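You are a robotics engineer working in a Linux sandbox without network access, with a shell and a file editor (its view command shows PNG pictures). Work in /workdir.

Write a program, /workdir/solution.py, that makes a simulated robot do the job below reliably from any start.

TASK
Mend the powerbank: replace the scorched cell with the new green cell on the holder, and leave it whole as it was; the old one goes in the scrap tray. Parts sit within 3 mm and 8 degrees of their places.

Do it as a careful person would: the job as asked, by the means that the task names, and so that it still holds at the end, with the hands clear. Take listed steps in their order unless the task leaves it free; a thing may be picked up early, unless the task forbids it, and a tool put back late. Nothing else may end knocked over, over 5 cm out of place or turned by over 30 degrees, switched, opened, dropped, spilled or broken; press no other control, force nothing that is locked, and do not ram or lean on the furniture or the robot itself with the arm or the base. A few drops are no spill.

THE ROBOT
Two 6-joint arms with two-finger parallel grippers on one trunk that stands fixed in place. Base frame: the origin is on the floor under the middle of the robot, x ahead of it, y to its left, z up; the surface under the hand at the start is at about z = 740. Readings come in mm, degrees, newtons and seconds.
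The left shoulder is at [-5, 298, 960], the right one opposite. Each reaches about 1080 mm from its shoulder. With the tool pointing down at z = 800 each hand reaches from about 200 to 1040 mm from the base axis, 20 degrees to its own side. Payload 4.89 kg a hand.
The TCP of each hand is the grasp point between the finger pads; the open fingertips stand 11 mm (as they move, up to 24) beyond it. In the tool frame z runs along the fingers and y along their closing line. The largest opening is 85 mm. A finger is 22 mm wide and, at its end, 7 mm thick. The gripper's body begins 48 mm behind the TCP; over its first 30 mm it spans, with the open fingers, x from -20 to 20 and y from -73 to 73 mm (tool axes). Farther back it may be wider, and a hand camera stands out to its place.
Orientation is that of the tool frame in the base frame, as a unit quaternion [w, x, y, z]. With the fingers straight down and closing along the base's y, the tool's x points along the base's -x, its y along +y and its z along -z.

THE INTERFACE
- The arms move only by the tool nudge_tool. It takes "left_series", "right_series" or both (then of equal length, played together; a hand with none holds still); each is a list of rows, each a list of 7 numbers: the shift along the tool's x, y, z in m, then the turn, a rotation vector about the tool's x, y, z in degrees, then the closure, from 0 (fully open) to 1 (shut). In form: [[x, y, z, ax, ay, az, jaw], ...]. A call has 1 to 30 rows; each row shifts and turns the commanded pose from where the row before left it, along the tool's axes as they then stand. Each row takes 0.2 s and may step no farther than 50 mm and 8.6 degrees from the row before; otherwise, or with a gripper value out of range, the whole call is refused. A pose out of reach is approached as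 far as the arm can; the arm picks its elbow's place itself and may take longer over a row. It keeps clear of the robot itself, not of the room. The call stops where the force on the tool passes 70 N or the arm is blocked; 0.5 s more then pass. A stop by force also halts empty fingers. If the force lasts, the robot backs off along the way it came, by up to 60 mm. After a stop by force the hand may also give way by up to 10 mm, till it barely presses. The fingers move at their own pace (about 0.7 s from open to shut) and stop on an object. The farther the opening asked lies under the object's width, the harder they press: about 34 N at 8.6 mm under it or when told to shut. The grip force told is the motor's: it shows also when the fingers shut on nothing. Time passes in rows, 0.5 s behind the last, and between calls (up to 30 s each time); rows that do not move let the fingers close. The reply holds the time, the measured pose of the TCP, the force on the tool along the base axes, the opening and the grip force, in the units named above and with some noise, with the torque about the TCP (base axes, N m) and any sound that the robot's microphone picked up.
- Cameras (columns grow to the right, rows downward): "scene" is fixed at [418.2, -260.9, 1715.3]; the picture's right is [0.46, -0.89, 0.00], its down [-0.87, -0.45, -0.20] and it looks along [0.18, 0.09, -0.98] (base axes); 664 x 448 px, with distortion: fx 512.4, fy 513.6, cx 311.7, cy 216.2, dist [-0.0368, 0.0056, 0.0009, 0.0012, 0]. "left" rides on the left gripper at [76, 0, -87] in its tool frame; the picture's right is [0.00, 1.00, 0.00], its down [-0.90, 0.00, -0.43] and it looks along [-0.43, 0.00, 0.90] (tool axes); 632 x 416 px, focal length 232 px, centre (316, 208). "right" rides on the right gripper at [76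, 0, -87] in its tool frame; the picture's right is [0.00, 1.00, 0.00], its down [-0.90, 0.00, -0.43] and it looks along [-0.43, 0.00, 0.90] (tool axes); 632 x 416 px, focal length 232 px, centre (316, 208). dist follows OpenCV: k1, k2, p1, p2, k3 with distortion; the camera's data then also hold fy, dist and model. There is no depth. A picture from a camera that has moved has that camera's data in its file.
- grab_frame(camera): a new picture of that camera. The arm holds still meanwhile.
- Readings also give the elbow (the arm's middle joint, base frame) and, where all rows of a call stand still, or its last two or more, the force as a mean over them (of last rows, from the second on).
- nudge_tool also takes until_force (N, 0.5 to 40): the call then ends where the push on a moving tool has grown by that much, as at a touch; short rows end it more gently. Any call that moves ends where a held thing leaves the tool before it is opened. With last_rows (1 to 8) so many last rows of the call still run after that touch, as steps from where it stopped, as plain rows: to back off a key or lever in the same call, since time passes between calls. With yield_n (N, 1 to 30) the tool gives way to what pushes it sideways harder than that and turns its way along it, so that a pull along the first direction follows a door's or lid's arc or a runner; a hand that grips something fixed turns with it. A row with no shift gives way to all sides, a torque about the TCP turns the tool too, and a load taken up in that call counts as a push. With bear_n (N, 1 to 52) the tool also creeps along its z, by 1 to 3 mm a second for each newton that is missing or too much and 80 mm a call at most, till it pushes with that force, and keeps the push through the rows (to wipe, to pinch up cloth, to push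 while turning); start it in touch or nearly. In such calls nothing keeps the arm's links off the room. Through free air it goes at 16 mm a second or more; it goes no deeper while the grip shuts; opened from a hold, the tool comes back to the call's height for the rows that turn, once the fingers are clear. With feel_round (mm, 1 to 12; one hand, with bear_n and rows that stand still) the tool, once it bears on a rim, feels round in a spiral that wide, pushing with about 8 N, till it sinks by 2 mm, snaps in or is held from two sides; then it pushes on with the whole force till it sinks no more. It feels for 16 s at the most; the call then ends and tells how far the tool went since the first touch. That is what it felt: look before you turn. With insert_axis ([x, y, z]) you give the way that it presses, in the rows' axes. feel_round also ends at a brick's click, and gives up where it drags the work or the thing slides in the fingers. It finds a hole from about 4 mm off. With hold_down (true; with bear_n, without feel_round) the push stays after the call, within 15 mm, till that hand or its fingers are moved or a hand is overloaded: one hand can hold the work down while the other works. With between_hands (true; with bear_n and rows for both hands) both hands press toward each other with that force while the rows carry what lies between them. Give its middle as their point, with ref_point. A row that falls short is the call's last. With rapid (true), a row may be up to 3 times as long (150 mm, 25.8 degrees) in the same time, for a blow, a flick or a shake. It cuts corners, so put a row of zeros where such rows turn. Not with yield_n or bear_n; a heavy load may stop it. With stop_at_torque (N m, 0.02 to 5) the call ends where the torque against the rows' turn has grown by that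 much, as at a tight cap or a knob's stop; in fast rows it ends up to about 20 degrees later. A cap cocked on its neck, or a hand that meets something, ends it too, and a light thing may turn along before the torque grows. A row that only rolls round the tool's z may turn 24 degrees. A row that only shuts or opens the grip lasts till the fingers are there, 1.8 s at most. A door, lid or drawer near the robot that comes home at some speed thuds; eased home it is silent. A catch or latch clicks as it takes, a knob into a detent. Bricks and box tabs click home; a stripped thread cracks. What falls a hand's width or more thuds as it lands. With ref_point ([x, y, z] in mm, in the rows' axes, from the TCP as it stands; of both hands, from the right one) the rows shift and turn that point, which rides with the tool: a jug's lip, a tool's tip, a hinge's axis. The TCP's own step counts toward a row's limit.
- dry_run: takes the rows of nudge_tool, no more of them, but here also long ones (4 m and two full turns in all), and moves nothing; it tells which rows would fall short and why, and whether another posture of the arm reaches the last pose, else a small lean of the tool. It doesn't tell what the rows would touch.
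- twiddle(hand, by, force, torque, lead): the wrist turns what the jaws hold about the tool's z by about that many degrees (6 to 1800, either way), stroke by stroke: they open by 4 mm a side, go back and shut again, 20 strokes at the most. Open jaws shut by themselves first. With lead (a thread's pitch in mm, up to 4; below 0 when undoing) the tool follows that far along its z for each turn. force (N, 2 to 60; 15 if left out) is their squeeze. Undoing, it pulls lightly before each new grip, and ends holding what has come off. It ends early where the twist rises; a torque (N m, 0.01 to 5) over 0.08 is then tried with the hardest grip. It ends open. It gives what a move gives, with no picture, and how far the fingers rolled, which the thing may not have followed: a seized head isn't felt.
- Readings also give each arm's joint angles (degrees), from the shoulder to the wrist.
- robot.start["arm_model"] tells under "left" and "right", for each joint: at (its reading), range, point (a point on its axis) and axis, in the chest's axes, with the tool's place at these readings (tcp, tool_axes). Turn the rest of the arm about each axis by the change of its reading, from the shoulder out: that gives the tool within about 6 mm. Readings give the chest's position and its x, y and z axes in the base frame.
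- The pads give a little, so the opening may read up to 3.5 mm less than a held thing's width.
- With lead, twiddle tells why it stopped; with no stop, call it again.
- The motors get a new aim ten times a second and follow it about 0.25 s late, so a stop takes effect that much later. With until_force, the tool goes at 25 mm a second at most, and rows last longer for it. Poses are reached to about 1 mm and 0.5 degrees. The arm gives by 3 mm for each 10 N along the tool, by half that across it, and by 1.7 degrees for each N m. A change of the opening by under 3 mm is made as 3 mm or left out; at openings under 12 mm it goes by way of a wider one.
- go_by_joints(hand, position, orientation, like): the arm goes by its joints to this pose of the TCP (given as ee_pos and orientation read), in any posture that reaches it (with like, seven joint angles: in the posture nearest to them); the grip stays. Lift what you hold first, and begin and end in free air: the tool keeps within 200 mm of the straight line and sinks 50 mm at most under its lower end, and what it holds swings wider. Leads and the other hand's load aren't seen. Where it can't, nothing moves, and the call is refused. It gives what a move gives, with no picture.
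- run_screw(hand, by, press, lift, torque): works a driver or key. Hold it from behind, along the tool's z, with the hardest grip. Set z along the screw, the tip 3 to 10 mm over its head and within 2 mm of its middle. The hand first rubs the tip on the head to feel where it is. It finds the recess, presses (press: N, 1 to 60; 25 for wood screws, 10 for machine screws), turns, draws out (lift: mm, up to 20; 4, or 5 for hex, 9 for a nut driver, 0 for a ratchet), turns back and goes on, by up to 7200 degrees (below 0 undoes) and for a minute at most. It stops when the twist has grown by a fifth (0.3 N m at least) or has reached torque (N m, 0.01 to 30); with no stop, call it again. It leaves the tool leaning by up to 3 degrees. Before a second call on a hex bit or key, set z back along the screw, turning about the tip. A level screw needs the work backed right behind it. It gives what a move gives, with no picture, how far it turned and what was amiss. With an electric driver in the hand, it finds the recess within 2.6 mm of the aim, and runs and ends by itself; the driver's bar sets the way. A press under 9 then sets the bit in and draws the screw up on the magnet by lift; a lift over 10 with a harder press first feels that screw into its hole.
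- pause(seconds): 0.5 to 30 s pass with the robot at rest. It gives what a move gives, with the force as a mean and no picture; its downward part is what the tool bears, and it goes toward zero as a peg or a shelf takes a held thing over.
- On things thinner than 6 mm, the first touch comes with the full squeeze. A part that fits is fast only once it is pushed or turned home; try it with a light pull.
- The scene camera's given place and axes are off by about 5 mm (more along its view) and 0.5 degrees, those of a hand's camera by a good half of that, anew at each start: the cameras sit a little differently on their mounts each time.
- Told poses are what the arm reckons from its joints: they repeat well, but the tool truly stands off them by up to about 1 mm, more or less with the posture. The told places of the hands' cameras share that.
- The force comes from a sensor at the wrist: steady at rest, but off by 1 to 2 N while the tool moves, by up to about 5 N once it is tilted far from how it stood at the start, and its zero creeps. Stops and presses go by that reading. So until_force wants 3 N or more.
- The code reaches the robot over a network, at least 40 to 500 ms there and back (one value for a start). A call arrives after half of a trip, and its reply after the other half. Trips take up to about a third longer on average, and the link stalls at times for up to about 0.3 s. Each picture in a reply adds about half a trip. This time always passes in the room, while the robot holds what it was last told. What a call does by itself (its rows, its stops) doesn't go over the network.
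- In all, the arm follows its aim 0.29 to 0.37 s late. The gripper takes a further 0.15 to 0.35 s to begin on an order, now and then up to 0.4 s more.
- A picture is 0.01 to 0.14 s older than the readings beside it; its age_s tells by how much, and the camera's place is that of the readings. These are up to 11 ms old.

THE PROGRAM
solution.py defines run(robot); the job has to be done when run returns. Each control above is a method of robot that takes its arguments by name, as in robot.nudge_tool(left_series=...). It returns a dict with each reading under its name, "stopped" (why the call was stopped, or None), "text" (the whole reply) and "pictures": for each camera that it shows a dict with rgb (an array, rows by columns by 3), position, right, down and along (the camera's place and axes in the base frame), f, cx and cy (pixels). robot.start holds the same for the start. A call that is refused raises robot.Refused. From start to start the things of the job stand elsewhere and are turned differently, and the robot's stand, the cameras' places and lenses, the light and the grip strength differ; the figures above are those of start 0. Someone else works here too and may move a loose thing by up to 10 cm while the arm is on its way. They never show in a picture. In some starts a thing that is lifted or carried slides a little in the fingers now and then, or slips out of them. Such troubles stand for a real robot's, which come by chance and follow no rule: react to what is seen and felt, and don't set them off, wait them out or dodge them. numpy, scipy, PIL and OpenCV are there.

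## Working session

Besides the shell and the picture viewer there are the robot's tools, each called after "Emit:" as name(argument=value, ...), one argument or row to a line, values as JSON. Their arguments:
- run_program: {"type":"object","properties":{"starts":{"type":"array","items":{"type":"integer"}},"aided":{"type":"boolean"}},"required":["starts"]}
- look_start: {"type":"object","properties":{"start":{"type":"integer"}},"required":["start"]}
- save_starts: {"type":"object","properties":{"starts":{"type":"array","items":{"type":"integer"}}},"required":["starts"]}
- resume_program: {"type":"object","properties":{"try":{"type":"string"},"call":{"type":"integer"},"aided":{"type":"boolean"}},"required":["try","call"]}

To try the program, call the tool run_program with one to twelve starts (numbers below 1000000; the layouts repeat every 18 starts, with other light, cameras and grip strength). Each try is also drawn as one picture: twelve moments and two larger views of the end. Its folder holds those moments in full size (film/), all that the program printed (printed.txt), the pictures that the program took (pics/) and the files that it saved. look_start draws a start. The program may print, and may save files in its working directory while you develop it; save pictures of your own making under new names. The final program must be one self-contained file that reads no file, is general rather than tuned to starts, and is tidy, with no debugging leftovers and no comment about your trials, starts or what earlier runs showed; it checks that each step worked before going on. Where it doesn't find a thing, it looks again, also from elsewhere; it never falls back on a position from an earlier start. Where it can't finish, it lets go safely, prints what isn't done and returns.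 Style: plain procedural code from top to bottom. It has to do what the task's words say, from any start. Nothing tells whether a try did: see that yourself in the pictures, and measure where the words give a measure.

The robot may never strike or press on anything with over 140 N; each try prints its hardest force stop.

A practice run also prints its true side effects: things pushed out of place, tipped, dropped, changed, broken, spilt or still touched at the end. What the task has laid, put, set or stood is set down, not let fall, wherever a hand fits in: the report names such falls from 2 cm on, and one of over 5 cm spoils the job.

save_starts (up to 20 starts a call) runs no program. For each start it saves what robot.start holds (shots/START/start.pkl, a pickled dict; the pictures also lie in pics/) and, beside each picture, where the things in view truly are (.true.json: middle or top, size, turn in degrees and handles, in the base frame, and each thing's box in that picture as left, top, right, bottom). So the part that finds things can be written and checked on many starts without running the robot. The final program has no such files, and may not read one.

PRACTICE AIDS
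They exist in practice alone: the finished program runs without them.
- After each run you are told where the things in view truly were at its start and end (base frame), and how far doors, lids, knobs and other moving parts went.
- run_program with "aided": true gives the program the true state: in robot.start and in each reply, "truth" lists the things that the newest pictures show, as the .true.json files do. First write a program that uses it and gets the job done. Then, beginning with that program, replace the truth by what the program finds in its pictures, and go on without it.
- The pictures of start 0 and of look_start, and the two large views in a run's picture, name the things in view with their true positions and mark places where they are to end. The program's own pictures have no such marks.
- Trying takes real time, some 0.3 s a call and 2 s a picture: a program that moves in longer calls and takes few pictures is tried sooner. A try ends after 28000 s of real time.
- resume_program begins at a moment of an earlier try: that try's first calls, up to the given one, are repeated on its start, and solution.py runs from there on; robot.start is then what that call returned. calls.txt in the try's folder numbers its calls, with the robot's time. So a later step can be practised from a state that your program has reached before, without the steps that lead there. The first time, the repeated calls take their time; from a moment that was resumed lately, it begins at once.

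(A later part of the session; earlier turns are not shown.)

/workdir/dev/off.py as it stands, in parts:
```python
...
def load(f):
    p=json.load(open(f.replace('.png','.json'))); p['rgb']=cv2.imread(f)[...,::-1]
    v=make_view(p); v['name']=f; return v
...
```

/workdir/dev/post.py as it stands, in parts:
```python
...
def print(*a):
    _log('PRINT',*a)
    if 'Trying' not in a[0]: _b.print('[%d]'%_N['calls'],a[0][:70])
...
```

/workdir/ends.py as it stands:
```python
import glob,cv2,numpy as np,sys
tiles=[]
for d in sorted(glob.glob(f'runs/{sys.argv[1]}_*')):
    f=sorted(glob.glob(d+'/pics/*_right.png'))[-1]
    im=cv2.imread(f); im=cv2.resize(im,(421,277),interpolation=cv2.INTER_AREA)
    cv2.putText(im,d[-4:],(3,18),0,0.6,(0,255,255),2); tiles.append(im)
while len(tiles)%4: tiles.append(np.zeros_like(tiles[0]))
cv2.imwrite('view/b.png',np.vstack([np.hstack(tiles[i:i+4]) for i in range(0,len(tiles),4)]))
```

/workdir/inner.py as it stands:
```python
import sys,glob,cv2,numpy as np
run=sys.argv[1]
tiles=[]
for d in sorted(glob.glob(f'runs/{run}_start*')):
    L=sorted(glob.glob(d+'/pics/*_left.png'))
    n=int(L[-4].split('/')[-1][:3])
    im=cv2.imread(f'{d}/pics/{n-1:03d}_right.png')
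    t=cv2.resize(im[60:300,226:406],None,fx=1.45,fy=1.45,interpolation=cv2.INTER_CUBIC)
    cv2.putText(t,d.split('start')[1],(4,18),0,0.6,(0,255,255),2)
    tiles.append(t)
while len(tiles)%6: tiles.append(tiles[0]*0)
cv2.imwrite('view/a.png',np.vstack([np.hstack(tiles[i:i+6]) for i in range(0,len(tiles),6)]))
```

Emit:
run_program(
  starts=[3624,3625,3626,3627,3628,3629,48211,130577,271828,514229,777001,908172],
)

```text
start 3624: the program ran to its end; ended at 317 s after 188 calls; force stops 0; side effects: none; picture: runs/036_start3624/film.png
truly, at the start (base frame, mm): powerbank middle [774.0, -103.0, 755.0], turned -71.0 degrees; green cell middle [635.0, -294.0, 749.0], turned 102.0 degrees; powerbank lid middle [779.0, -119.0, 758.0], turned -71.0 degrees; scrap tray top [843.0, -277.0, 743.0], turned 13.0 degrees; black charger box middle [705.0, 140.0, 753.0], turned -96.0 degrees; brown mailer right inner wall middle [715.0, 241.0, 741.0], turned to 0.0 degrees (shut 90.0, open 0.0); brown mailer right wall top middle [715.0, 275.0, 741.0], turned to 0.0 degrees (shut 90.0, open 0.0); brown mailer right front ear middle [626.0, 319.0, 741.0], turned to -0.0 degrees (shut 90.0, open 0.0); brown mailer right outer wall middle [715.0, 310.0, 741.0], turned to -0.0 degrees (shut 90.0, open 0.0); orange cable box middle [825.0, 140.0, 749.0], turned -96.0 degrees; brown mailer right back ear middle [804.0, 319.0, 741.0], turned to -0.0 degrees (shut 90.0, open 0.0); brown mailer front wall middle [625.0, 440.0, 741.0], turned to 0.0 degrees (shut 90.0, open 0.0); brown mailer middle [715.0, 440.0, 741.0], turned -90.0 degrees; brown mailer right lid wing middle [895.0, 330.0, 741.0], turned to 0.0 degrees (shut 90.0, open 0.0); brown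 mailer back wall middle [806.0, 440.0, 741.0], turned to -0.0 degrees (shut 90.0, open 0.0)
truly, at the end (base frame, mm): powerbank middle [774.0, -104.0, 755.0], turned -71.0 degrees; powerbank lid middle [779.0, -120.0, 758.0], turned -71.0 degrees; scorched cell middle [843.0, -276.0, 753.0], turned -77.0 degrees; scrap tray top [843.0, -277.0, 743.0], turned 13.0 degrees; scrap tray middle [843.0, -277.0, 754.0], turned -167.0 degrees; powerbank leaflet middle [1052.0, -180.0, 873.0], turned -90.0 degrees; brown mailer right front ear middle [626.0, 319.0, 741.0], turned to -0.0 degrees (shut 90.0, open 0.0); orange cable box middle [825.0, 140.0, 749.0], turned -96.0 degrees; black charger box middle [705.0, 140.0, 753.0], turned -96.0 degrees; holder middle [803.0, -429.0, 747.0], turned -86.0 degrees; brown mailer right inner wall middle [715.0, 241.0, 741.0], turned to 0.0 degrees (shut 90.0, open 0.0); brown mailer right wall top middle [715.0, 275.0, 741.0], turned to 0.0 degrees (shut 90.0, open 0.0); brown mailer right outer wall middle [715.0, 310.0, 741.0], turned to -0.0 degrees (shut 90.0, open 0.0); brown mailer front wall middle [625.0, 440.0, 741.0], turned to 0.0 degrees (shut 90.0, open 0.0); brown mailer middle [715.0, 440.0, 741.0], turned -90.0 degrees; brown mailer right back ear middle [804.0, 319.0, 741.0], turned to -0.0 degrees (shut 90.0, open 0.0)
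truly, parts that move: brown mailer right inner wall turns from 90 (shut) to 0 (open) degrees: 0 at the start, 0 to 0 on the way, 0 at the end; brown mailer right wall top turns from 90 (shut) to 0 (open) degrees: 0 at the start, 0 to 0 on the way, 0 at the end; brown mailer right front ear turns from 90 (shut) to 0 (open) degrees: -0 at the start, -0 to -0 on the way, -0 at the end; brown mailer right outer wall turns from 90 (shut) to 0 (open) degrees: -0 at the start, -0 to -0 on the way, -0 at the end; brown mailer right back ear turns from 90 (shut) to 0 (open) degrees: -0 at the start, -0 to -0 on the way, -0 at the end; brown mailer front wall turns from 90 (shut) to 0 (open) degrees: 0 at the start, 0 to 0 on the way, 0 at the end; brown mailer right lid wing turns from 90 (shut) to 0 (open) degrees: 0 at the start, 0 to 0 on the way, 0 at the end; brown mailer back wall turns from 90 (shut) to 0 (open) degrees: -0 at the start, -0 to -0 on the way, -0 at the end
The powerbank is mended.

start 3625: the program ran to its end; ended at 316 s after 222 calls; force stops 0; side effects: none; picture: runs/036_start3625/film.png
truly, at the start (base frame, mm): powerbank middle [576.0, -111.0, 755.0], turned -157.0 degrees; green cell middle [417.0, -186.0, 749.0], turned -98.0 degrees; powerbank lid middle [560.0, -118.0, 758.0], turned -157.0 degrees; scrap tray top [663.0, -376.0, 743.0], turned 99.0 degrees; holder middle [473.0, -365.0, 747.0], turned -72.0 degrees; black charger box middle [505.0, 140.0, 753.0], turned -96.0 degrees; orange cable box middle [625.0, 140.0, 749.0], turned -96.0 degrees; scrap tray middle [663.0, -376.0, 754.0], turned -81.0 degrees; brown mailer right inner wall middle [515.0, 241.0, 741.0], turned to 0.0 degrees (shut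 90.0, open 0.0); brown mailer right wall top middle [515.0, 275.0, 741.0], turned to 0.0 degrees (shut 90.0, open 0.0); brown mailer right outer wall middle [515.0, 310.0, 741.0], turned to -0.0 degrees (shut 90.0, open 0.0); brown mailer right back ear middle [604.0, 319.0, 741.0], turned to -0.0 degrees (shut 90.0, open 0.0); powerbank leaflet middle [852.0, -181.0, 873.0], turned -87.0 degrees; brown mailer right front ear middle [426.0, 319.0, 741.0], turned to -0.0 degrees (shut 90.0, open 0.0); brown mailer right lid wing middle [695.0, 330.0, 741.0], turned to 0.0 degrees (shut 90.0, open 0.0)
truly, at the end (base frame, mm): powerbank middle [576.0, -111.0, 755.0], turned -157.0 degrees; powerbank lid middle [560.0, -117.0, 758.0], turned -157.0 degrees; scorched cell middle [665.0, -377.0, 753.0], turned -126.0 degrees; scrap tray top [663.0, -376.0, 743.0], turned 99.0 degrees; brown mailer right inner wall middle [515.0, 241.0, 741.0], turned to 0.0 degrees (shut 90.0, open 0.0); black charger box middle [505.0, 140.0, 753.0], turned -96.0 degrees; brown mailer right wall top middle [515.0, 275.0, 741.0], turned to 0.0 degrees (shut 90.0, open 0.0); powerbank leaflet middle [852.0, -181.0, 873.0], turned -87.0 degrees; brown mailer right outer wall middle [515.0, 310.0, 741.0], turned to -0.0 degrees (shut 90.0, open 0.0); brown mailer right front ear middle [426.0, 319.0, 741.0], turned to -0.0 degrees (shut 90.0, open 0.0); scrap tray middle [663.0, -376.0, 754.0], turned -81.0 degrees; holder middle [473.0, -365.0, 747.0], turned -72.0 degrees; brown mailer right back ear middle [604.0, 319.0, 741.0], turned to -0.0 degrees (shut 90.0, open 0.0); orange cable box middle [625.0, 140.0, 749.0], turned -96.0 degrees; brown mailer front wall middle [425.0,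 440.0, 741.0], turned to 0.0 degrees (shut 90.0, open 0.0); brown mailer middle [515.0, 440.0, 741.0], turned -90.0 degrees
truly, parts that move: brown mailer right inner wall turns from 90 (shut) to 0 (open) degrees: 0 at the start, 0 to 0 on the way, 0 at the end; brown mailer right wall top turns from 90 (shut) to 0 (open) degrees: 0 at the start, 0 to 0 on the way, 0 at the end; brown mailer right outer wall turns from 90 (shut) to 0 (open) degrees: -0 at the start, -0 to -0 on the way, -0 at the end; brown mailer right back ear turns from 90 (shut) to 0 (open) degrees: -0 at the start, -0 to -0 on the way, -0 at the end; brown mailer right front ear turns from 90 (shut) to 0 (open) degrees: -0 at the start, -0 to -0 on the way, -0 at the end; brown mailer right lid wing turns from 90 (shut) to 0 (open) degrees: 0 at the start, 0 to 0 on the way, 0 at the end; brown mailer front wall turns from 90 (shut) to 0 (open) degrees: 0 at the start, 0 to 0 on the way, 0 at the end; brown mailer back wall turns from 90 (shut) to 0 (open) degrees: -0 at the start, -0 to -0 on the way, -0 at the end
The powerbank is mended.

start 3626: the program ran to its end; ended at 413 s after 226 calls; force stops 0; side effects: none; picture: runs/036_start3626/film.png
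truly, at the start (base frame, mm): powerbank middle [804.0, -223.0, 755.0], turned -117.0 degrees; green cell middle [624.0, -152.0, 749.0], turned -81.0 degrees; powerbank lid middle [796.0, -238.0, 758.0], turned -117.0 degrees; scrap tray top [789.0, -405.0, 743.0], turned 77.0 degrees; holder middle [596.0, -401.0, 747.0], turned -67.0 degrees; black charger box middle [655.0, 90.0, 753.0], turned -96.0 degrees; brown mailer right inner wall middle [665.0, 191.0, 741.0], turned to 0.0 degrees (shut 90.0, open 0.0); brown mailer right front ear middle [576.0, 269.0, 741.0], turned to -0.0 degrees (shut 90.0, open 0.0); brown mailer right wall top middle [665.0, 225.0, 741.0], turned to 0.0 degrees (shut 90.0, open 0.0); brown mailer right outer wall middle [665.0, 260.0, 741.0], turned to -0.0 degrees (shut 90.0, open 0.0); orange cable box middle [775.0, 90.0, 749.0], turned -96.0 degrees; scrap tray middle [789.0, -405.0, 754.0], turned -103.0 degrees; brown mailer right back ear middle [754.0, 269.0, 741.0], turned to -0.0 degrees (shut 90.0, open 0.0); brown mailer front wall middle [575.0, 390.0, 741.0], turned to 0.0 degrees (shut 90.0, open 0.0); brown mailer middle [665.0, 390.0, 741.0], turned -90.0 degrees; brown mailer right lid wing middle [845.0, 280.0, 741.0], turned to 0.0 degrees (shut 90.0, open 0.0)
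truly, at the end (base frame, mm): powerbank middle [804.0, -223.0, 755.0], turned -117.0 degrees; powerbank lid middle [796.0, -238.0, 758.0], turned -117.0 degrees; scorched cell middle [787.0, -405.0, 753.0], turned -103.0 degrees; scrap tray top [789.0, -405.0, 743.0], turned 77.0 degrees; scrap tray middle [789.0, -405.0, 754.0], turned -103.0 degrees; powerbank leaflet middle [1026.0, -171.0, 873.0], turned -76.0 degrees; holder middle [596.0, -401.0, 747.0], turned -67.0 degrees; black charger box middle [655.0, 90.0, 753.0], turned -96.0 degrees; orange cable box middle [775.0, 90.0, 749.0], turned -96.0 degrees
truly, parts that move: brown mailer right inner wall turns from 90 (shut) to 0 (open) degrees: 0 at the start, 0 to 0 on the way, 0 at the end; brown mailer right front ear turns from 90 (shut) to 0 (open) degrees: -0 at the start, -0 to -0 on the way, -0 at the end; brown mailer right wall top turns from 90 (shut) to 0 (open) degrees: 0 at the start, 0 to 0 on the way, 0 at the end; brown mailer right outer wall turns from 90 (shut) to 0 (open) degrees: -0 at the start, -0 to -0 on the way, -0 at the end; brown mailer right back ear turns from 90 (shut) to 0 (open) degrees: -0 at the start, -0 to -0 on the way, -0 at the end; brown mailer front wall turns from 90 (shut) to 0 (open) degrees: 0 at the start, 0 to 0 on the way, 0 at the end; brown mailer right lid wing turns from 90 (shut) to 0 (open) degrees: 0 at the start, 0 to 0 on the way, 0 at the end; brown mailer left front ear turns from 90 (shut) to 0 (open) degrees: -0 at the start, -0 to -0 on the way, -0 at the end
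The powerbank is mended.

start 3627: the program ran to its end; ended at 362 s after 209 calls; force stops 0; side effects: none; picture: runs/036_start3627/film.png
truly, at the start (base frame, mm): powerbank middle [604.0, -125.0, 755.0], turned -91.0 degrees; green cell middle [747.0, -172.0, 749.0], turned 15.0 degrees; powerbank lid middle [604.0, -142.0, 758.0], turned -91.0 degrees; scrap tray top [763.0, -364.0, 743.0], turned 89.0 degrees; black charger box middle [605.0, 140.0, 753.0], turned -96.0 degrees; brown mailer right inner wall middle [615.0, 241.0, 741.0], turned to 0.0 degrees (shut 90.0, open 0.0); orange cable box middle [725.0, 140.0, 749.0], turned -96.0 degrees; brown mailer right wall top middle [615.0, 275.0, 741.0], turned to 0.0 degrees (shut 90.0, open 0.0); holder middle [584.0, -366.0, 747.0], turned -111.0 degrees; brown mailer right outer wall middle [615.0, 310.0, 741.0], turned to -0.0 degrees (shut 90.0, open 0.0); brown mailer right front ear middle [526.0, 319.0, 741.0], turned to -0.0 degrees (shut 90.0, open 0.0); brown mailer right back ear middle [704.0, 319.0, 741.0], turned to -0.0 degrees (shut 90.0, open 0.0); brown mailer right lid wing middle [795.0, 330.0, 741.0], turned to 0.0 degrees (shut 90.0, open 0.0); brown mailer front wall middle [525.0, 440.0, 741.0], turned to 0.0 degrees (shut 90.0, open 0.0); brown mailer middle [615.0, 440.0, 741.0], turned -90.0 degrees; scrap tray middle [763.0, -364.0, 754.0], turned -91.0 degrees
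truly, at the end (base frame, mm): powerbank middle [606.0, -126.0, 755.0], turned -91.0 degrees; powerbank lid middle [605.0, -143.0, 758.0], turned -91.0 degrees; scorched cell middle [765.0, -365.0, 753.0], turned -91.0 degrees; scrap tray top [763.0, -364.0, 743.0], turned 89.0 degrees; holder middle [584.0, -366.0, 747.0], turned -111.0 degrees; scrap tray middle [763.0, -364.0, 754.0], turned -91.0 degrees; black charger box middle [605.0, 140.0, 753.0], turned -96.0 degrees; orange cable box middle [725.0, 140.0, 749.0], turned -96.0 degrees; powerbank leaflet middle [987.0, -167.0, 873.0], turned -97.0 degrees
truly, parts that move: brown mailer right inner wall turns from 90 (shut) to 0 (open) degrees: 0 at the start, 0 to 0 on the way, 0 at the end; brown mailer right wall top turns from 90 (shut) to 0 (open) degrees: 0 at the start, 0 to 0 on the way, 0 at the end; brown mailer right outer wall turns from 90 (shut) to 0 (open) degrees: -0 at the start, -0 to -0 on the way, -0 at the end; brown mailer right front ear turns from 90 (shut) to 0 (open) degrees: -0 at the start, -0 to -0 on the way, -0 at the end; brown mailer right back ear turns from 90 (shut) to 0 (open) degrees: -0 at the start, -0 to -0 on the way, -0 at the end; brown mailer right lid wing turns from 90 (shut) to 0 (open) degrees: 0 at the start, 0 to 0 on the way, 0 at the end; brown mailer front wall turns from 90 (shut) to 0 (open) degrees: 0 at the start, 0 to 0 on the way, 0 at the end; brown mailer back wall turns from 90 (shut) to 0 (open) degrees: -0 at the start, -0 to -0 on the way, -0 at the end
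The powerbank is mended.

start 3628: the program ran to its end; ended at 368 s after 246 calls; force stops 0; side effects: none; picture: runs/036_start3628/film.png
truly, at the start (base frame, mm): powerbank middle [837.0, -12.0, 755.0], turned -27.0 degrees; green cell middle [637.0, -313.0, 749.0], turned -156.0 degrees; powerbank lid middle [852.0, -20.0, 758.0], turned -27.0 degrees; scrap tray top [755.0, -179.0, 743.0], turned 97.0 degrees; holder middle [725.0, -398.0, 747.0], turned -103.0 degrees; brown mailer right front ear middle [626.0, 319.0, 741.0], turned to -0.0 degrees (shut 90.0, open 0.0); brown mailer right wall top middle [715.0, 275.0, 741.0], turned to 0.0 degrees (shut 90.0, open 0.0); brown mailer right inner wall middle [715.0, 241.0, 741.0], turned to 0.0 degrees (shut 90.0, open 0.0); brown mailer right outer wall middle [715.0, 310.0, 741.0], turned to -0.0 degrees (shut 90.0, open 0.0); black charger box middle [705.0, 140.0, 753.0], turned -96.0 degrees; scrap tray middle [755.0, -179.0, 754.0], turned -83.0 degrees; brown mailer front wall middle [625.0, 440.0, 741.0], turned to 0.0 degrees (shut 90.0, open 0.0); brown mailer right back ear middle [804.0, 319.0, 741.0], turned to -0.0 degrees (shut 90.0, open 0.0); brown mailer middle [715.0, 440.0, 741.0], turned -90.0 degrees; orange cable box middle [825.0, 140.0, 749.0], turned -96.0 degrees; brown mailer back wall middle [806.0, 440.0, 741.0], turned to -0.0 degrees (shut 90.0, open 0.0)
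truly, at the end (base frame, mm): powerbank middle [837.0, -12.0, 755.0], turned -27.0 degrees; powerbank lid middle [852.0, -20.0, 758.0], turned -27.0 degrees; scorched cell middle [755.0, -180.0, 753.0], turned -39.0 degrees; scrap tray top [755.0, -179.0, 743.0], turned 97.0 degrees; scrap tray middle [755.0, -179.0, 754.0], turned -83.0 degrees; orange cable box middle [825.0, 140.0, 749.0], turned -96.0 degrees; black charger box middle [705.0, 140.0, 753.0], turned -96.0 degrees; powerbank leaflet middle [1091.0, -211.0, 873.0], turned -104.0 degrees; brown mailer right inner wall middle [715.0, 241.0, 741.0], turned to 0.0 degrees (shut 90.0, open 0.0); holder middle [725.0, -398.0, 747.0], turned -103.0 degrees; brown mailer right lid wing middle [895.0, 330.0, 741.0], turned to 0.0 degrees (shut 90.0, open 0.0)
truly, parts that move: brown mailer right front ear turns from 90 (shut) to 0 (open) degrees: -0 at the start, -0 to -0 on the way, -0 at the end; brown mailer right wall top turns from 90 (shut) to 0 (open) degrees: 0 at the start, 0 to 0 on the way, 0 at the end; brown mailer right inner wall turns from 90 (shut) to 0 (open) degrees: 0 at the start, 0 to 0 on the way, 0 at the end; brown mailer right outer wall turns from 90 (shut) to 0 (open) degrees: -0 at the start, -0 to -0 on the way, -0 at the end; brown mailer front wall turns from 90 (shut) to 0 (open) degrees: 0 at the start, 0 to 0 on the way, 0 at the end; brown mailer right back ear turns from 90 (shut) to 0 (open) degrees: -0 at the start, -0 to -0 on the way, -0 at the end; brown mailer back wall turns from 90 (shut) to 0 (open) degrees: -0 at the start, -0 to -0 on the way, -0 at the end; brown mailer left front ear turns from 90 (shut) to 0 (open) degrees: -0 at the start, -0 to -0 on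 the way, -0 at the end
The powerbank is mended.

start 3629: the program ran to its end; ended at 376 s after 232 calls; force stops 0; side effects: none; picture: runs/036_start3629/film.png
truly, at the start (base frame, mm): powerbank middle [756.0, -106.0, 755.0], turned -75.0 degrees; green cell middle [599.0, -301.0, 752.0], turned 166.0 degrees; powerbank lid middle [761.0, -123.0, 758.0], turned -75.0 degrees; scrap tray top [606.0, -195.0, 743.0], turned -103.0 degrees; holder middle [639.0, -350.0, 747.0], turned -56.0 degrees; black charger box middle [605.0, 140.0, 753.0], turned -96.0 degrees; brown mailer right inner wall middle [615.0, 241.0, 741.0], turned to 0.0 degrees (shut 90.0, open 0.0); scrap tray middle [606.0, -195.0, 754.0], turned 77.0 degrees; orange cable box middle [725.0, 140.0, 749.0], turned -96.0 degrees; brown mailer right wall top middle [615.0, 275.0, 741.0], turned to 0.0 degrees (shut 90.0, open 0.0); brown mailer right front ear middle [526.0, 319.0, 741.0], turned to -0.0 degrees (shut 90.0, open 0.0); brown mailer right outer wall middle [615.0, 310.0, 741.0], turned to -0.0 degrees (shut 90.0, open 0.0); brown mailer right back ear middle [704.0, 319.0, 741.0], turned to -0.0 degrees (shut 90.0, open 0.0); powerbank leaflet middle [974.0, -139.0, 873.0], turned -76.0 degrees; brown mailer front wall middle [525.0, 440.0, 741.0], turned to 0.0 degrees (shut 90.0, open 0.0); brown mailer right lid wing middle [795.0, 330.0, 741.0], turned to 0.0 degrees (shut 90.0, open 0.0)
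truly, at the end (base frame, mm): powerbank middle [757.0, -107.0, 755.0], turned -75.0 degrees; powerbank lid middle [761.0, -123.0, 758.0], turned -75.0 degrees; scorched cell middle [606.0, -194.0, 753.0], turned -58.0 degrees; scrap tray top [606.0, -195.0, 743.0], turned -103.0 degrees; powerbank leaflet middle [974.0, -139.0, 873.0], turned -76.0 degrees; scrap tray middle [606.0, -195.0, 754.0], turned 77.0 degrees; black charger box middle [605.0, 140.0, 753.0], turned -96.0 degrees; holder middle [639.0, -350.0, 747.0], turned -56.0 degrees; orange cable box middle [725.0, 140.0, 749.0], turned -96.0 degrees; brown mailer right lid wing middle [795.0, 330.0, 741.0], turned to 0.0 degrees (shut 90.0, open 0.0)
truly, parts that move: brown mailer right inner wall turns from 90 (shut) to 0 (open) degrees: 0 at the start, 0 to 0 on the way, 0 at the end; brown mailer right wall top turns from 90 (shut) to 0 (open) degrees: 0 at the start, 0 to 0 on the way, 0 at the end; brown mailer right front ear turns from 90 (shut) to 0 (open) degrees: -0 at the start, -0 to -0 on the way, -0 at the end; brown mailer right outer wall turns from 90 (shut) to 0 (open) degrees: -0 at the start, -0 to -0 on the way, -0 at the end; brown mailer right back ear turns from 90 (shut) to 0 (open) degrees: -0 at the start, -0 to -0 on the way, -0 at the end; brown mailer front wall turns from 90 (shut) to 0 (open) degrees: 0 at the start, 0 to 0 on the way, 0 at the end; brown mailer right lid wing turns from 90 (shut) to 0 (open) degrees: 0 at the start, 0 to 0 on the way, 0 at the end; brown mailer back wall turns from 90 (shut) to 0 (open) degrees: -0 at the start, -0 to -0 on the way, -0 at the end
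Trying again: the clamp is not home in its seat.
The powerbank is mended.

start 48211: the program ran to its end; ended at 405 s after 221 calls; force stops 0; side effects: none; picture: runs/036_start48211/film.png
truly, at the start (base frame, mm): powerbank middle [576.0, -111.0, 755.0], turned -157.0 degrees; green cell middle [417.0, -186.0, 749.0], turned -98.0 degrees; powerbank lid middle [560.0, -118.0, 758.0], turned -157.0 degrees; scrap tray top [663.0, -376.0, 743.0], turned 99.0 degrees; orange cable box middle [625.0, 140.0, 749.0], turned -96.0 degrees; black charger box middle [505.0, 140.0, 753.0], turned -96.0 degrees; holder middle [473.0, -365.0, 747.0], turned -72.0 degrees; brown mailer right inner wall middle [515.0, 241.0, 741.0], turned to 0.0 degrees (shut 90.0, open 0.0); brown mailer right wall top middle [515.0, 275.0, 741.0], turned to 0.0 degrees (shut 90.0, open 0.0); brown mailer right back ear middle [604.0, 319.0, 741.0], turned to -0.0 degrees (shut 90.0, open 0.0); brown mailer right lid wing middle [695.0, 330.0, 741.0], turned to 0.0 degrees (shut 90.0, open 0.0); powerbank leaflet middle [852.0, -181.0, 873.0], turned -87.0 degrees; brown mailer right outer wall middle [515.0, 310.0, 741.0], turned to -0.0 degrees (shut 90.0, open 0.0); scrap tray middle [663.0, -376.0, 754.0], turned -81.0 degrees; brown mailer right front ear middle [426.0, 319.0, 741.0], turned to -0.0 degrees (shut 90.0, open 0.0)
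truly, at the end (base frame, mm): powerbank middle [576.0, -110.0, 755.0], turned -156.0 degrees; powerbank lid middle [560.0, -117.0, 758.0], turned -157.0 degrees; scorched cell middle [663.0, -376.0, 753.0], turned -126.0 degrees; scrap tray top [663.0, -376.0, 743.0], turned 99.0 degrees; brown mailer right inner wall middle [515.0, 241.0, 741.0], turned to 0.0 degrees (shut 90.0, open 0.0); black charger box middle [505.0, 140.0, 753.0], turned -96.0 degrees; brown mailer right wall top middle [515.0, 275.0, 741.0], turned to 0.0 degrees (shut 90.0, open 0.0); powerbank leaflet middle [852.0, -181.0, 873.0], turned -87.0 degrees; brown mailer right outer wall middle [515.0, 310.0, 741.0], turned to -0.0 degrees (shut 90.0, open 0.0); brown mailer right front ear middle [426.0, 319.0, 741.0], turned to -0.0 degrees (shut 90.0, open 0.0); scrap tray middle [663.0, -376.0, 754.0], turned -81.0 degrees; holder middle [473.0, -365.0, 747.0], turned -72.0 degrees; brown mailer right back ear middle [604.0, 319.0, 741.0], turned to -0.0 degrees (shut 90.0, open 0.0); orange cable box middle [625.0, 140.0, 749.0], turned -96.0 degrees; brown mailer middle [515.0, 440.0, 741.0], turned -90.0 degrees; brown mailer back wall middle [606.0, 440.0, 741.0], turned to -0.0 degrees (shut 90.0, open 0.0)
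truly, parts that move: brown mailer right inner wall turns from 90 (shut) to 0 (open) degrees: 0 at the start, 0 to 0 on the way, 0 at the end; brown mailer right wall top turns from 90 (shut) to 0 (open) degrees: 0 at the start, 0 to 0 on the way, 0 at the end; brown mailer right back ear turns from 90 (shut) to 0 (open) degrees: -0 at the start, -0 to -0 on the way, -0 at the end; brown mailer right lid wing turns from 90 (shut) to 0 (open) degrees: 0 at the start, 0 to 0 on the way, 0 at the end; brown mailer right outer wall turns from 90 (shut) to 0 (open) degrees: -0 at the start, -0 to -0 on the way, -0 at the end; brown mailer right front ear turns from 90 (shut) to 0 (open) degrees: -0 at the start, -0 to -0 on the way, -0 at the end; brown mailer back wall turns from 90 (shut) to 0 (open) degrees: -0 at the start, -0 to -0 on the way, -0 at the end; brown mailer lid turns from 90 (shut) to 0 (open) degrees: -0 at the start, -0 to -0 on the way, -0 at the end
The powerbank is mended.

start 130577: the program ran to its end; ended at 367 s after 188 calls; force stops 0; side effects: none; picture: runs/036_start130577/film.png
truly, at the start (base frame, mm): powerbank middle [536.0, -155.0, 755.0], turned -76.0 degrees; green cell middle [455.0, -339.0, 749.0], turned -91.0 degrees; powerbank lid middle [540.0, -172.0, 758.0], turned -76.0 degrees; scrap tray top [716.0, -111.0, 743.0], turned -43.0 degrees; black charger box middle [555.0, 140.0, 753.0], turned -96.0 degrees; orange cable box middle [675.0, 140.0, 749.0], turned -96.0 degrees; brown mailer right inner wall middle [565.0, 241.0, 741.0], turned to 0.0 degrees (shut 90.0, open 0.0); brown mailer right wall top middle [565.0, 275.0, 741.0], turned to 0.0 degrees (shut 90.0, open 0.0); brown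 mailer right outer wall middle [565.0, 310.0, 741.0], turned to -0.0 degrees (shut 90.0, open 0.0); holder middle [641.0, -371.0, 747.0], turned -60.0 degrees; brown mailer right front ear middle [476.0, 319.0, 741.0], turned to -0.0 degrees (shut 90.0, open 0.0); brown mailer right back ear middle [654.0, 319.0, 741.0], turned to -0.0 degrees (shut 90.0, open 0.0); scrap tray middle [716.0, -111.0, 754.0], turned 137.0 degrees; brown mailer right lid wing middle [745.0, 330.0, 741.0], turned to 0.0 degrees (shut 90.0, open 0.0); brown mailer middle [565.0, 440.0, 741.0], turned -90.0 degrees; brown mailer front wall middle [475.0, 440.0, 741.0], turned to 0.0 degrees (shut 90.0, open 0.0)
truly, at the end (base frame, mm): powerbank middle [538.0, -156.0, 755.0], turned -76.0 degrees; powerbank lid middle [542.0, -172.0, 758.0], turned -76.0 degrees; scorched cell middle [716.0, -111.0, 753.0], turned -88.0 degrees; scrap tray top [716.0, -111.0, 743.0], turned -43.0 degrees; scrap tray middle [716.0, -111.0, 754.0], turned 137.0 degrees; holder middle [641.0, -371.0, 747.0], turned -60.0 degrees; brown mailer right front ear middle [476.0, 319.0, 741.0], turned to -0.0 degrees (shut 90.0, open 0.0); brown mailer right inner wall middle [565.0, 241.0, 741.0], turned to 0.0 degrees (shut 90.0, open 0.0); black charger box middle [555.0, 140.0, 753.0], turned -96.0 degrees; brown mailer right wall top middle [565.0, 275.0, 741.0], turned to 0.0 degrees (shut 90.0, open 0.0); brown mailer right outer wall middle [565.0, 310.0, 741.0], turned to -0.0 degrees (shut 90.0, open 0.0); brown mailer right back ear middle [654.0, 319.0, 741.0], turned to -0.0 degrees (shut 90.0, open 0.0); brown mailer front wall middle [475.0, 440.0, 741.0], turned to 0.0 degrees (shut 90.0, open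 0.0); orange cable box middle [675.0, 140.0, 749.0], turned -96.0 degrees; brown mailer middle [565.0, 440.0, 741.0], turned -90.0 degrees; brown mailer back wall middle [656.0, 440.0, 741.0], turned to -0.0 degrees (shut 90.0, open 0.0)
truly, parts that move: brown mailer right inner wall turns from 90 (shut) to 0 (open) degrees: 0 at the start, 0 to 0 on the way, 0 at the end; brown mailer right wall top turns from 90 (shut) to 0 (open) degrees: 0 at the start, 0 to 0 on the way, 0 at the end; brown mailer right outer wall turns from 90 (shut) to 0 (open) degrees: -0 at the start, -0 to -0 on the way, -0 at the end; brown mailer right front ear turns from 90 (shut) to 0 (open) degrees: -0 at the start, -0 to -0 on the way, -0 at the end; brown mailer right back ear turns from 90 (shut) to 0 (open) degrees: -0 at the start, -0 to -0 on the way, -0 at the end; brown mailer right lid wing turns from 90 (shut) to 0 (open) degrees: 0 at the start, 0 to 0 on the way, 0 at the end; brown mailer front wall turns from 90 (shut) to 0 (open) degrees: 0 at the start, 0 to 0 on the way, 0 at the end; brown mailer back wall turns from 90 (shut) to 0 (open) degrees: -0 at the start, -0 to -0 on the way, -0 at the end
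The powerbank is mended.

start 271828: the program ran to its end; ended at 511 s after 259 calls; force stops 0; side effects: none; picture: runs/036_start271828/film.png
truly, at the start (base frame, mm): powerbank middle [837.0, -13.0, 755.0], turned -27.0 degrees; green cell middle [637.0, -313.0, 749.0], turned -156.0 degrees; powerbank lid middle [852.0, -20.0, 758.0], turned -27.0 degrees; scrap tray top [755.0, -180.0, 743.0], turned 97.0 degrees; holder middle [725.0, -398.0, 747.0], turned -103.0 degrees; scrap tray middle [755.0, -180.0, 754.0], turned -83.0 degrees; black charger box middle [705.0, 140.0, 753.0], turned -96.0 degrees; brown mailer right front ear middle [626.0, 319.0, 741.0], turned to -0.0 degrees (shut 90.0, open 0.0); brown mailer right inner wall middle [715.0, 241.0, 741.0], turned to 0.0 degrees (shut 90.0, open 0.0); brown mailer right wall top middle [715.0, 275.0, 741.0], turned to 0.0 degrees (shut 90.0, open 0.0); brown mailer right outer wall middle [715.0, 310.0, 741.0], turned to -0.0 degrees (shut 90.0, open 0.0); brown mailer front wall middle [625.0, 440.0, 741.0], turned to 0.0 degrees (shut 90.0, open 0.0); orange cable box middle [825.0, 140.0, 749.0], turned -96.0 degrees
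truly, at the end (base frame, mm): powerbank middle [835.0, -14.0, 755.0], turned -27.0 degrees; powerbank lid middle [850.0, -21.0, 758.0], turned -27.0 degrees; scorched cell middle [754.0, -180.0, 753.0], turned -38.0 degrees; scrap tray top [755.0, -180.0, 743.0], turned 97.0 degrees; scrap tray middle [755.0, -180.0, 754.0], turned -83.0 degrees; orange cable box middle [825.0, 140.0, 749.0], turned -96.0 degrees; black charger box middle [705.0, 140.0, 753.0], turned -96.0 degrees; powerbank leaflet middle [1090.0, -211.0, 873.0], turned -104.0 degrees; brown mailer right inner wall middle [715.0, 241.0, 741.0], turned to 0.0 degrees (shut 90.0, open 0.0); holder middle [725.0, -398.0, 747.0], turned -103.0 degrees; brown mailer right lid wing middle [895.0, 330.0, 741.0], turned to 0.0 degrees (shut 90.0, open 0.0)
truly, parts that move: brown mailer right front ear turns from 90 (shut) to 0 (open) degrees: -0 at the start, -0 to -0 on the way, -0 at the end; brown mailer right inner wall turns from 90 (shut) to 0 (open) degrees: 0 at the start, 0 to 0 on the way, 0 at the end; brown mailer right wall top turns from 90 (shut) to 0 (open) degrees: 0 at the start, 0 to 0 on the way, 0 at the end; brown mailer right outer wall turns from 90 (shut) to 0 (open) degrees: -0 at the start, -0 to -0 on the way, -0 at the end; brown mailer front wall turns from 90 (shut) to 0 (open) degrees: 0 at the start, 0 to 0 on the way, 0 at the end; brown mailer right back ear turns from 90 (shut) to 0 (open) degrees: -0 at the start, -0 to -0 on the way, -0 at the end; brown mailer left front ear turns from 90 (shut) to 0 (open) degrees: -0 at the start, -0 to -0 on the way, -0 at the end; brown mailer right lid wing turns from 90 (shut) to 0 (open) degrees: 0 at the start, 0 to 0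 on the way, 0 at the end
Trying again: the clamp is no longer where it was.
The powerbank is mended.

start 514229: the program ran to its end; ended at 276 s after 188 calls; force stops 0; side effects: none; picture: runs/036_start514229/film.png
truly, at the start (base frame, mm): powerbank middle [536.0, -156.0, 755.0], turned -76.0 degrees; green cell middle [455.0, -339.0, 749.0], turned -91.0 degrees; powerbank lid middle [540.0, -172.0, 758.0], turned -76.0 degrees; scrap tray top [716.0, -111.0, 743.0], turned -43.0 degrees; holder middle [641.0, -371.0, 747.0], turned -60.0 degrees; black charger box middle [555.0, 140.0, 753.0], turned -96.0 degrees; orange cable box middle [675.0, 140.0, 749.0], turned -96.0 degrees; scrap tray middle [716.0, -111.0, 754.0], turned 137.0 degrees; brown mailer right inner wall middle [565.0, 241.0, 741.0], turned to 0.0 degrees (shut 90.0, open 0.0); brown mailer right wall top middle [565.0, 275.0, 741.0], turned to 0.0 degrees (shut 90.0, open 0.0)
truly, at the end (base frame, mm): powerbank middle [536.0, -156.0, 755.0], turned -76.0 degrees; powerbank lid middle [540.0, -172.0, 758.0], turned -77.0 degrees; scorched cell middle [709.0, -112.0, 753.0], turned -88.0 degrees; scrap tray top [716.0, -111.0, 743.0], turned -43.0 degrees; scrap tray middle [716.0, -111.0, 754.0], turned 137.0 degrees; holder middle [641.0, -371.0, 747.0], turned -60.0 degrees; black charger box middle [555.0, 140.0, 753.0], turned -96.0 degrees; orange cable box middle [675.0, 140.0, 749.0], turned -96.0 degrees; powerbank leaflet middle [959.0, -138.0, 873.0], turned -88.0 degrees
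truly, parts that move: brown mailer right inner wall turns from 90 (shut) to 0 (open) degrees: 0 at the start, 0 to 0 on the way, 0 at the end; brown mailer right wall top turns from 90 (shut) to 0 (open) degrees: 0 at the start, 0 to 0 on the way, 0 at the end; brown mailer right front ear turns from 90 (shut) to 0 (open) degrees: -0 at the start, -0 to -0 on the way, -0 at the end; brown mailer right outer wall turns from 90 (shut) to 0 (open) degrees: -0 at the start, -0 to -0 on the way, -0 at the end; brown mailer right back ear turns from 90 (shut) to 0 (open) degrees: -0 at the start, -0 to -0 on the way, -0 at the end; brown mailer front wall turns from 90 (shut) to 0 (open) degrees: 0 at the start, 0 to 0 on the way, 0 at the end; brown mailer back wall turns from 90 (shut) to 0 (open) degrees: -0 at the start, -0 to -0 on the way, -0 at the end; brown mailer right lid wing turns from 90 (shut) to 0 (open) degrees: 0 at the start, 0 to 0 on the way, 0 at the end
The powerbank is mended.

start 777001: the program ran to its end; ended at 344 s after 238 calls; force stops 0; side effects: none; picture: runs/036_start777001/film.png
truly, at the start (base frame, mm): powerbank middle [799.0, -95.0, 755.0], turned -111.0 degrees; green cell middle [730.0, -280.0, 749.0], turned -91.0 degrees; powerbank lid middle [793.0, -111.0, 758.0], turned -111.0 degrees; scrap tray top [626.0, -118.0, 743.0], turned 61.0 degrees; black charger box middle [655.0, 140.0, 753.0], turned -96.0 degrees; brown mailer right inner wall middle [665.0, 241.0, 741.0], turned to 0.0 degrees (shut 90.0, open 0.0); brown mailer right wall top middle [665.0, 275.0, 741.0], turned to 0.0 degrees (shut 90.0, open 0.0); orange cable box middle [775.0, 140.0, 749.0], turned -96.0 degrees;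 brown mailer right outer wall middle [665.0, 310.0, 741.0], turned to -0.0 degrees (shut 90.0, open 0.0); holder middle [624.0, -381.0, 747.0], turned -57.0 degrees; brown mailer right front ear middle [576.0, 319.0, 741.0], turned to -0.0 degrees (shut 90.0, open 0.0); brown mailer right back ear middle [754.0, 319.0, 741.0], turned to -0.0 degrees (shut 90.0, open 0.0); scrap tray middle [626.0, -118.0, 754.0], turned -119.0 degrees; brown mailer right lid wing middle [845.0, 330.0, 741.0], turned to 0.0 degrees (shut 90.0, open 0.0); brown mailer middle [665.0, 440.0, 741.0], turned -90.0 degrees; brown mailer front wall middle [575.0, 440.0, 741.0], turned to 0.0 degrees (shut 90.0, open 0.0)
truly, at the end (base frame, mm): powerbank middle [799.0, -95.0, 755.0], turned -111.0 degrees; powerbank lid middle [793.0, -111.0, 758.0], turned -111.0 degrees; scorched cell middle [627.0, -118.0, 753.0], turned -119.0 degrees; scrap tray top [626.0, -118.0, 743.0], turned 61.0 degrees; scrap tray middle [626.0, -118.0, 754.0], turned -119.0 degrees; powerbank leaflet middle [1054.0, -232.0, 873.0], turned -94.0 degrees; brown mailer right front ear middle [576.0, 319.0, 741.0], turned to -0.0 degrees (shut 90.0, open 0.0); orange cable box middle [775.0, 140.0, 749.0], turned -96.0 degrees; black charger box middle [655.0, 140.0, 753.0], turned -96.0 degrees; brown mailer right inner wall middle [665.0, 241.0, 741.0], turned to 0.0 degrees (shut 90.0, open 0.0); brown mailer right wall top middle [665.0, 275.0, 741.0], turned to 0.0 degrees (shut 90.0, open 0.0); brown mailer right outer wall middle [665.0, 310.0, 741.0], turned to -0.0 degrees (shut 90.0, open 0.0); brown mailer front wall middle [575.0, 440.0, 741.0], turned to 0.0 degrees (shut 90.0, open 0.0); holder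 middle [624.0, -381.0, 747.0], turned -57.0 degrees; brown mailer middle [665.0, 440.0, 741.0], turned -90.0 degrees; brown mailer right back ear middle [754.0, 319.0, 741.0], turned to -0.0 degrees (shut 90.0, open 0.0)
truly, parts that move: brown mailer right inner wall turns from 90 (shut) to 0 (open) degrees: 0 at the start, 0 to 0 on the way, 0 at the end; brown mailer right wall top turns from 90 (shut) to 0 (open) degrees: 0 at the start, 0 to 0 on the way, 0 at the end; brown mailer right outer wall turns from 90 (shut) to 0 (open) degrees: -0 at the start, -0 to -0 on the way, -0 at the end; brown mailer right front ear turns from 90 (shut) to 0 (open) degrees: -0 at the start, -0 to -0 on the way, -0 at the end; brown mailer right back ear turns from 90 (shut) to 0 (open) degrees: -0 at the start, -0 to -0 on the way, -0 at the end; brown mailer right lid wing turns from 90 (shut) to 0 (open) degrees: 0 at the start, 0 to 0 on the way, 0 at the end; brown mailer front wall turns from 90 (shut) to 0 (open) degrees: 0 at the start, 0 to 0 on the way, 0 at the end; brown mailer left front ear turns from 90 (shut) to 0 (open) degrees: -0 at the start, -0 to -0 on the way, -0 at the end
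Trying again: the fingers did not close on the new cell.
The powerbank is mended.

start 908172: the program ran to its end; ended at 308 s after 188 calls; force stops 0; side effects: none; picture: runs/036_start908172/film.png
truly, at the start (base frame, mm): powerbank middle [500.0, -126.0, 755.0], turned -74.0 degrees; green cell middle [661.0, -405.0, 749.0], turned 96.0 degrees; powerbank lid middle [504.0, -142.0, 758.0], turned -74.0 degrees; scrap tray top [697.0, -275.0, 743.0], turned -178.0 degrees; black charger box middle [505.0, 140.0, 753.0], turned -96.0 degrees; orange cable box middle [625.0, 140.0, 749.0], turned -96.0 degrees; brown mailer right inner wall middle [515.0, 241.0, 741.0], turned to 0.0 degrees (shut 90.0, open 0.0); brown mailer right wall top middle [515.0, 275.0, 741.0], turned to 0.0 degrees (shut 90.0, open 0.0); brown mailer right outer wall middle [515.0, 310.0, 741.0], turned to -0.0 degrees (shut 90.0, open 0.0); brown mailer right back ear middle [604.0, 319.0, 741.0], turned to -0.0 degrees (shut 90.0, open 0.0); holder middle [507.0, -272.0, 747.0], turned -93.0 degrees; brown mailer right front ear middle [426.0, 319.0, 741.0], turned to -0.0 degrees (shut 90.0, open 0.0); brown mailer right lid wing middle [695.0, 330.0, 741.0], turned to 0.0 degrees (shut 90.0, open 0.0)
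truly, at the end (base frame, mm): powerbank middle [502.0, -126.0, 755.0], turned -74.0 degrees; powerbank lid middle [506.0, -142.0, 758.0], turned -74.0 degrees; scorched cell middle [697.0, -275.0, 753.0], turned -89.0 degrees; scrap tray top [697.0, -275.0, 743.0], turned -178.0 degrees; holder middle [507.0, -272.0, 747.0], turned -93.0 degrees; brown mailer right inner wall middle [515.0, 241.0, 741.0], turned to 0.0 degrees (shut 90.0, open 0.0); black charger box middle [505.0, 140.0, 753.0], turned -96.0 degrees; scrap tray middle [697.0, -275.0, 754.0], turned 2.0 degrees; brown mailer right wall top middle [515.0, 275.0, 741.0], turned to 0.0 degrees (shut 90.0, open 0.0); brown mailer right outer wall middle [515.0, 310.0, 741.0], turned to -0.0 degrees (shut 90.0, open 0.0); brown mailer right front ear middle [426.0, 319.0, 741.0], turned to -0.0 degrees (shut 90.0, open 0.0); brown mailer right back ear middle [604.0, 319.0, 741.0], turned to -0.0 degrees (shut 90.0, open 0.0); orange cable box middle [625.0, 140.0, 749.0], turned -96.0 degrees; brown mailer front wall middle [425.0, 440.0, 741.0], turned to 0.0 degrees (shut 90.0, open 0.0); brown mailer middle [515.0, 440.0, 741.0], turned -90.0 degrees; brown mailer right lid wing middle [695.0, 330.0, 741.0], turned to 0.0 degrees (shut 90.0, open 0.0)
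truly, parts that move: brown mailer right inner wall turns from 90 (shut) to 0 (open) degrees: 0 at the start, 0 to 0 on the way, 0 at the end; brown mailer right wall top turns from 90 (shut) to 0 (open) degrees: 0 at the start, 0 to 0 on the way, 0 at the end; brown mailer right outer wall turns from 90 (shut) to 0 (open) degrees: -0 at the start, -0 to -0 on the way, -0 at the end; brown mailer right back ear turns from 90 (shut) to 0 (open) degrees: -0 at the start, -0 to -0 on the way, -0 at the end; brown mailer right front ear turns from 90 (shut) to 0 (open) degrees: -0 at the start, -0 to -0 on the way, -0 at the end; brown mailer right lid wing turns from 90 (shut) to 0 (open) degrees: 0 at the start, 0 to 0 on the way, 0 at the end; brown mailer front wall turns from 90 (shut) to 0 (open) degrees: 0 at the start, 0 to 0 on the way, 0 at the end; brown mailer back wall turns from 90 (shut) to 0 (open) degrees: -0 at the start, -0 to -0 on the way, -0 at the end
The powerbank is mended.
```

```bash
cd /workdir && python3 - <<'E'
import glob,json
seen={}
for f in sorted(glob.glob('shots/*/pics/*.true.json')):
    s=int(f.split('/')[1]); t=json.load(open(f))
    items=t if isinstance(t,list) else t.get('things',t)
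    for it in items:
        if 'green cell' in str(it.get('name')): seen[s%18]=it['foot_top_z'][0]
print(sorted(seen.items()))
E
```

```text
[(0, 740.0), (1, 740.0), (2, 740.0), (3, 740.0), (4, 740.0), (5, 740.0), (6, 740.0), (7, 740.0), (8, 740.0), (9, 740.0), (10, 737.0), (11, 740.0), (12, 740.0), (13, 740.0), (14, 740.0), (15, 740.0), (16, 740.0), (17, 740.0)]
```

```bash
cd /workdir && python3 inner.py 036; python3 ends.py 036; cmp solution.py bak/solution_d.py && echo unchanged; head -5 runs/036_start777001/calls.txt | cut -c1-250; grep -il "thud" runs/03[56]_*/*.txt; ls runs/036_start777001; for s in 777001 271828 3629; do ls runs/036_start$s/pics/*_right.png | xargs -n1 basename | cut -c1-3 | tr '\n' ' '; echo; done
```

```text
unchanged
1 4.3 s nudge_tool
2 6.0 s nudge_tool
3 6.1 s grab_frame
4 8.7 s nudge_tool
5 8.8 s grab_frame
calls.txt
film
film.png
pics
printed.txt
solution.py
000 004 006 008 011 013 017 020 023 025 027 030 045 047 052 056 058 063 082 101 104 107 109 120 128 130 133 135 137 145 148 150 152 154 157 166 169 178 181 184 187 189 198 201 213 217 219 221 230 233 245 253 255 257 259 272 274 
000 004 006 009 011 014 017 021 024 026 029 032 048 050 056 060 062 067 089 107 111 113 115 126 134 137 139 141 143 153 156 165 168 171 174 176 180 182 184 186 188 191 193 209 211 213 222 225 238 243 245 247 257 260 272 280 282 284 286 299 301 
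000 004 006 008 011 013 017 020 023 025 027 032 036 038 043 062 084 088 090 092 104 112 115 117 119 121 131 134 143 146 150 152 154 166 169 193 196 198 201 203 212 215 227 230 232 235 243 247 259 266 268 
```

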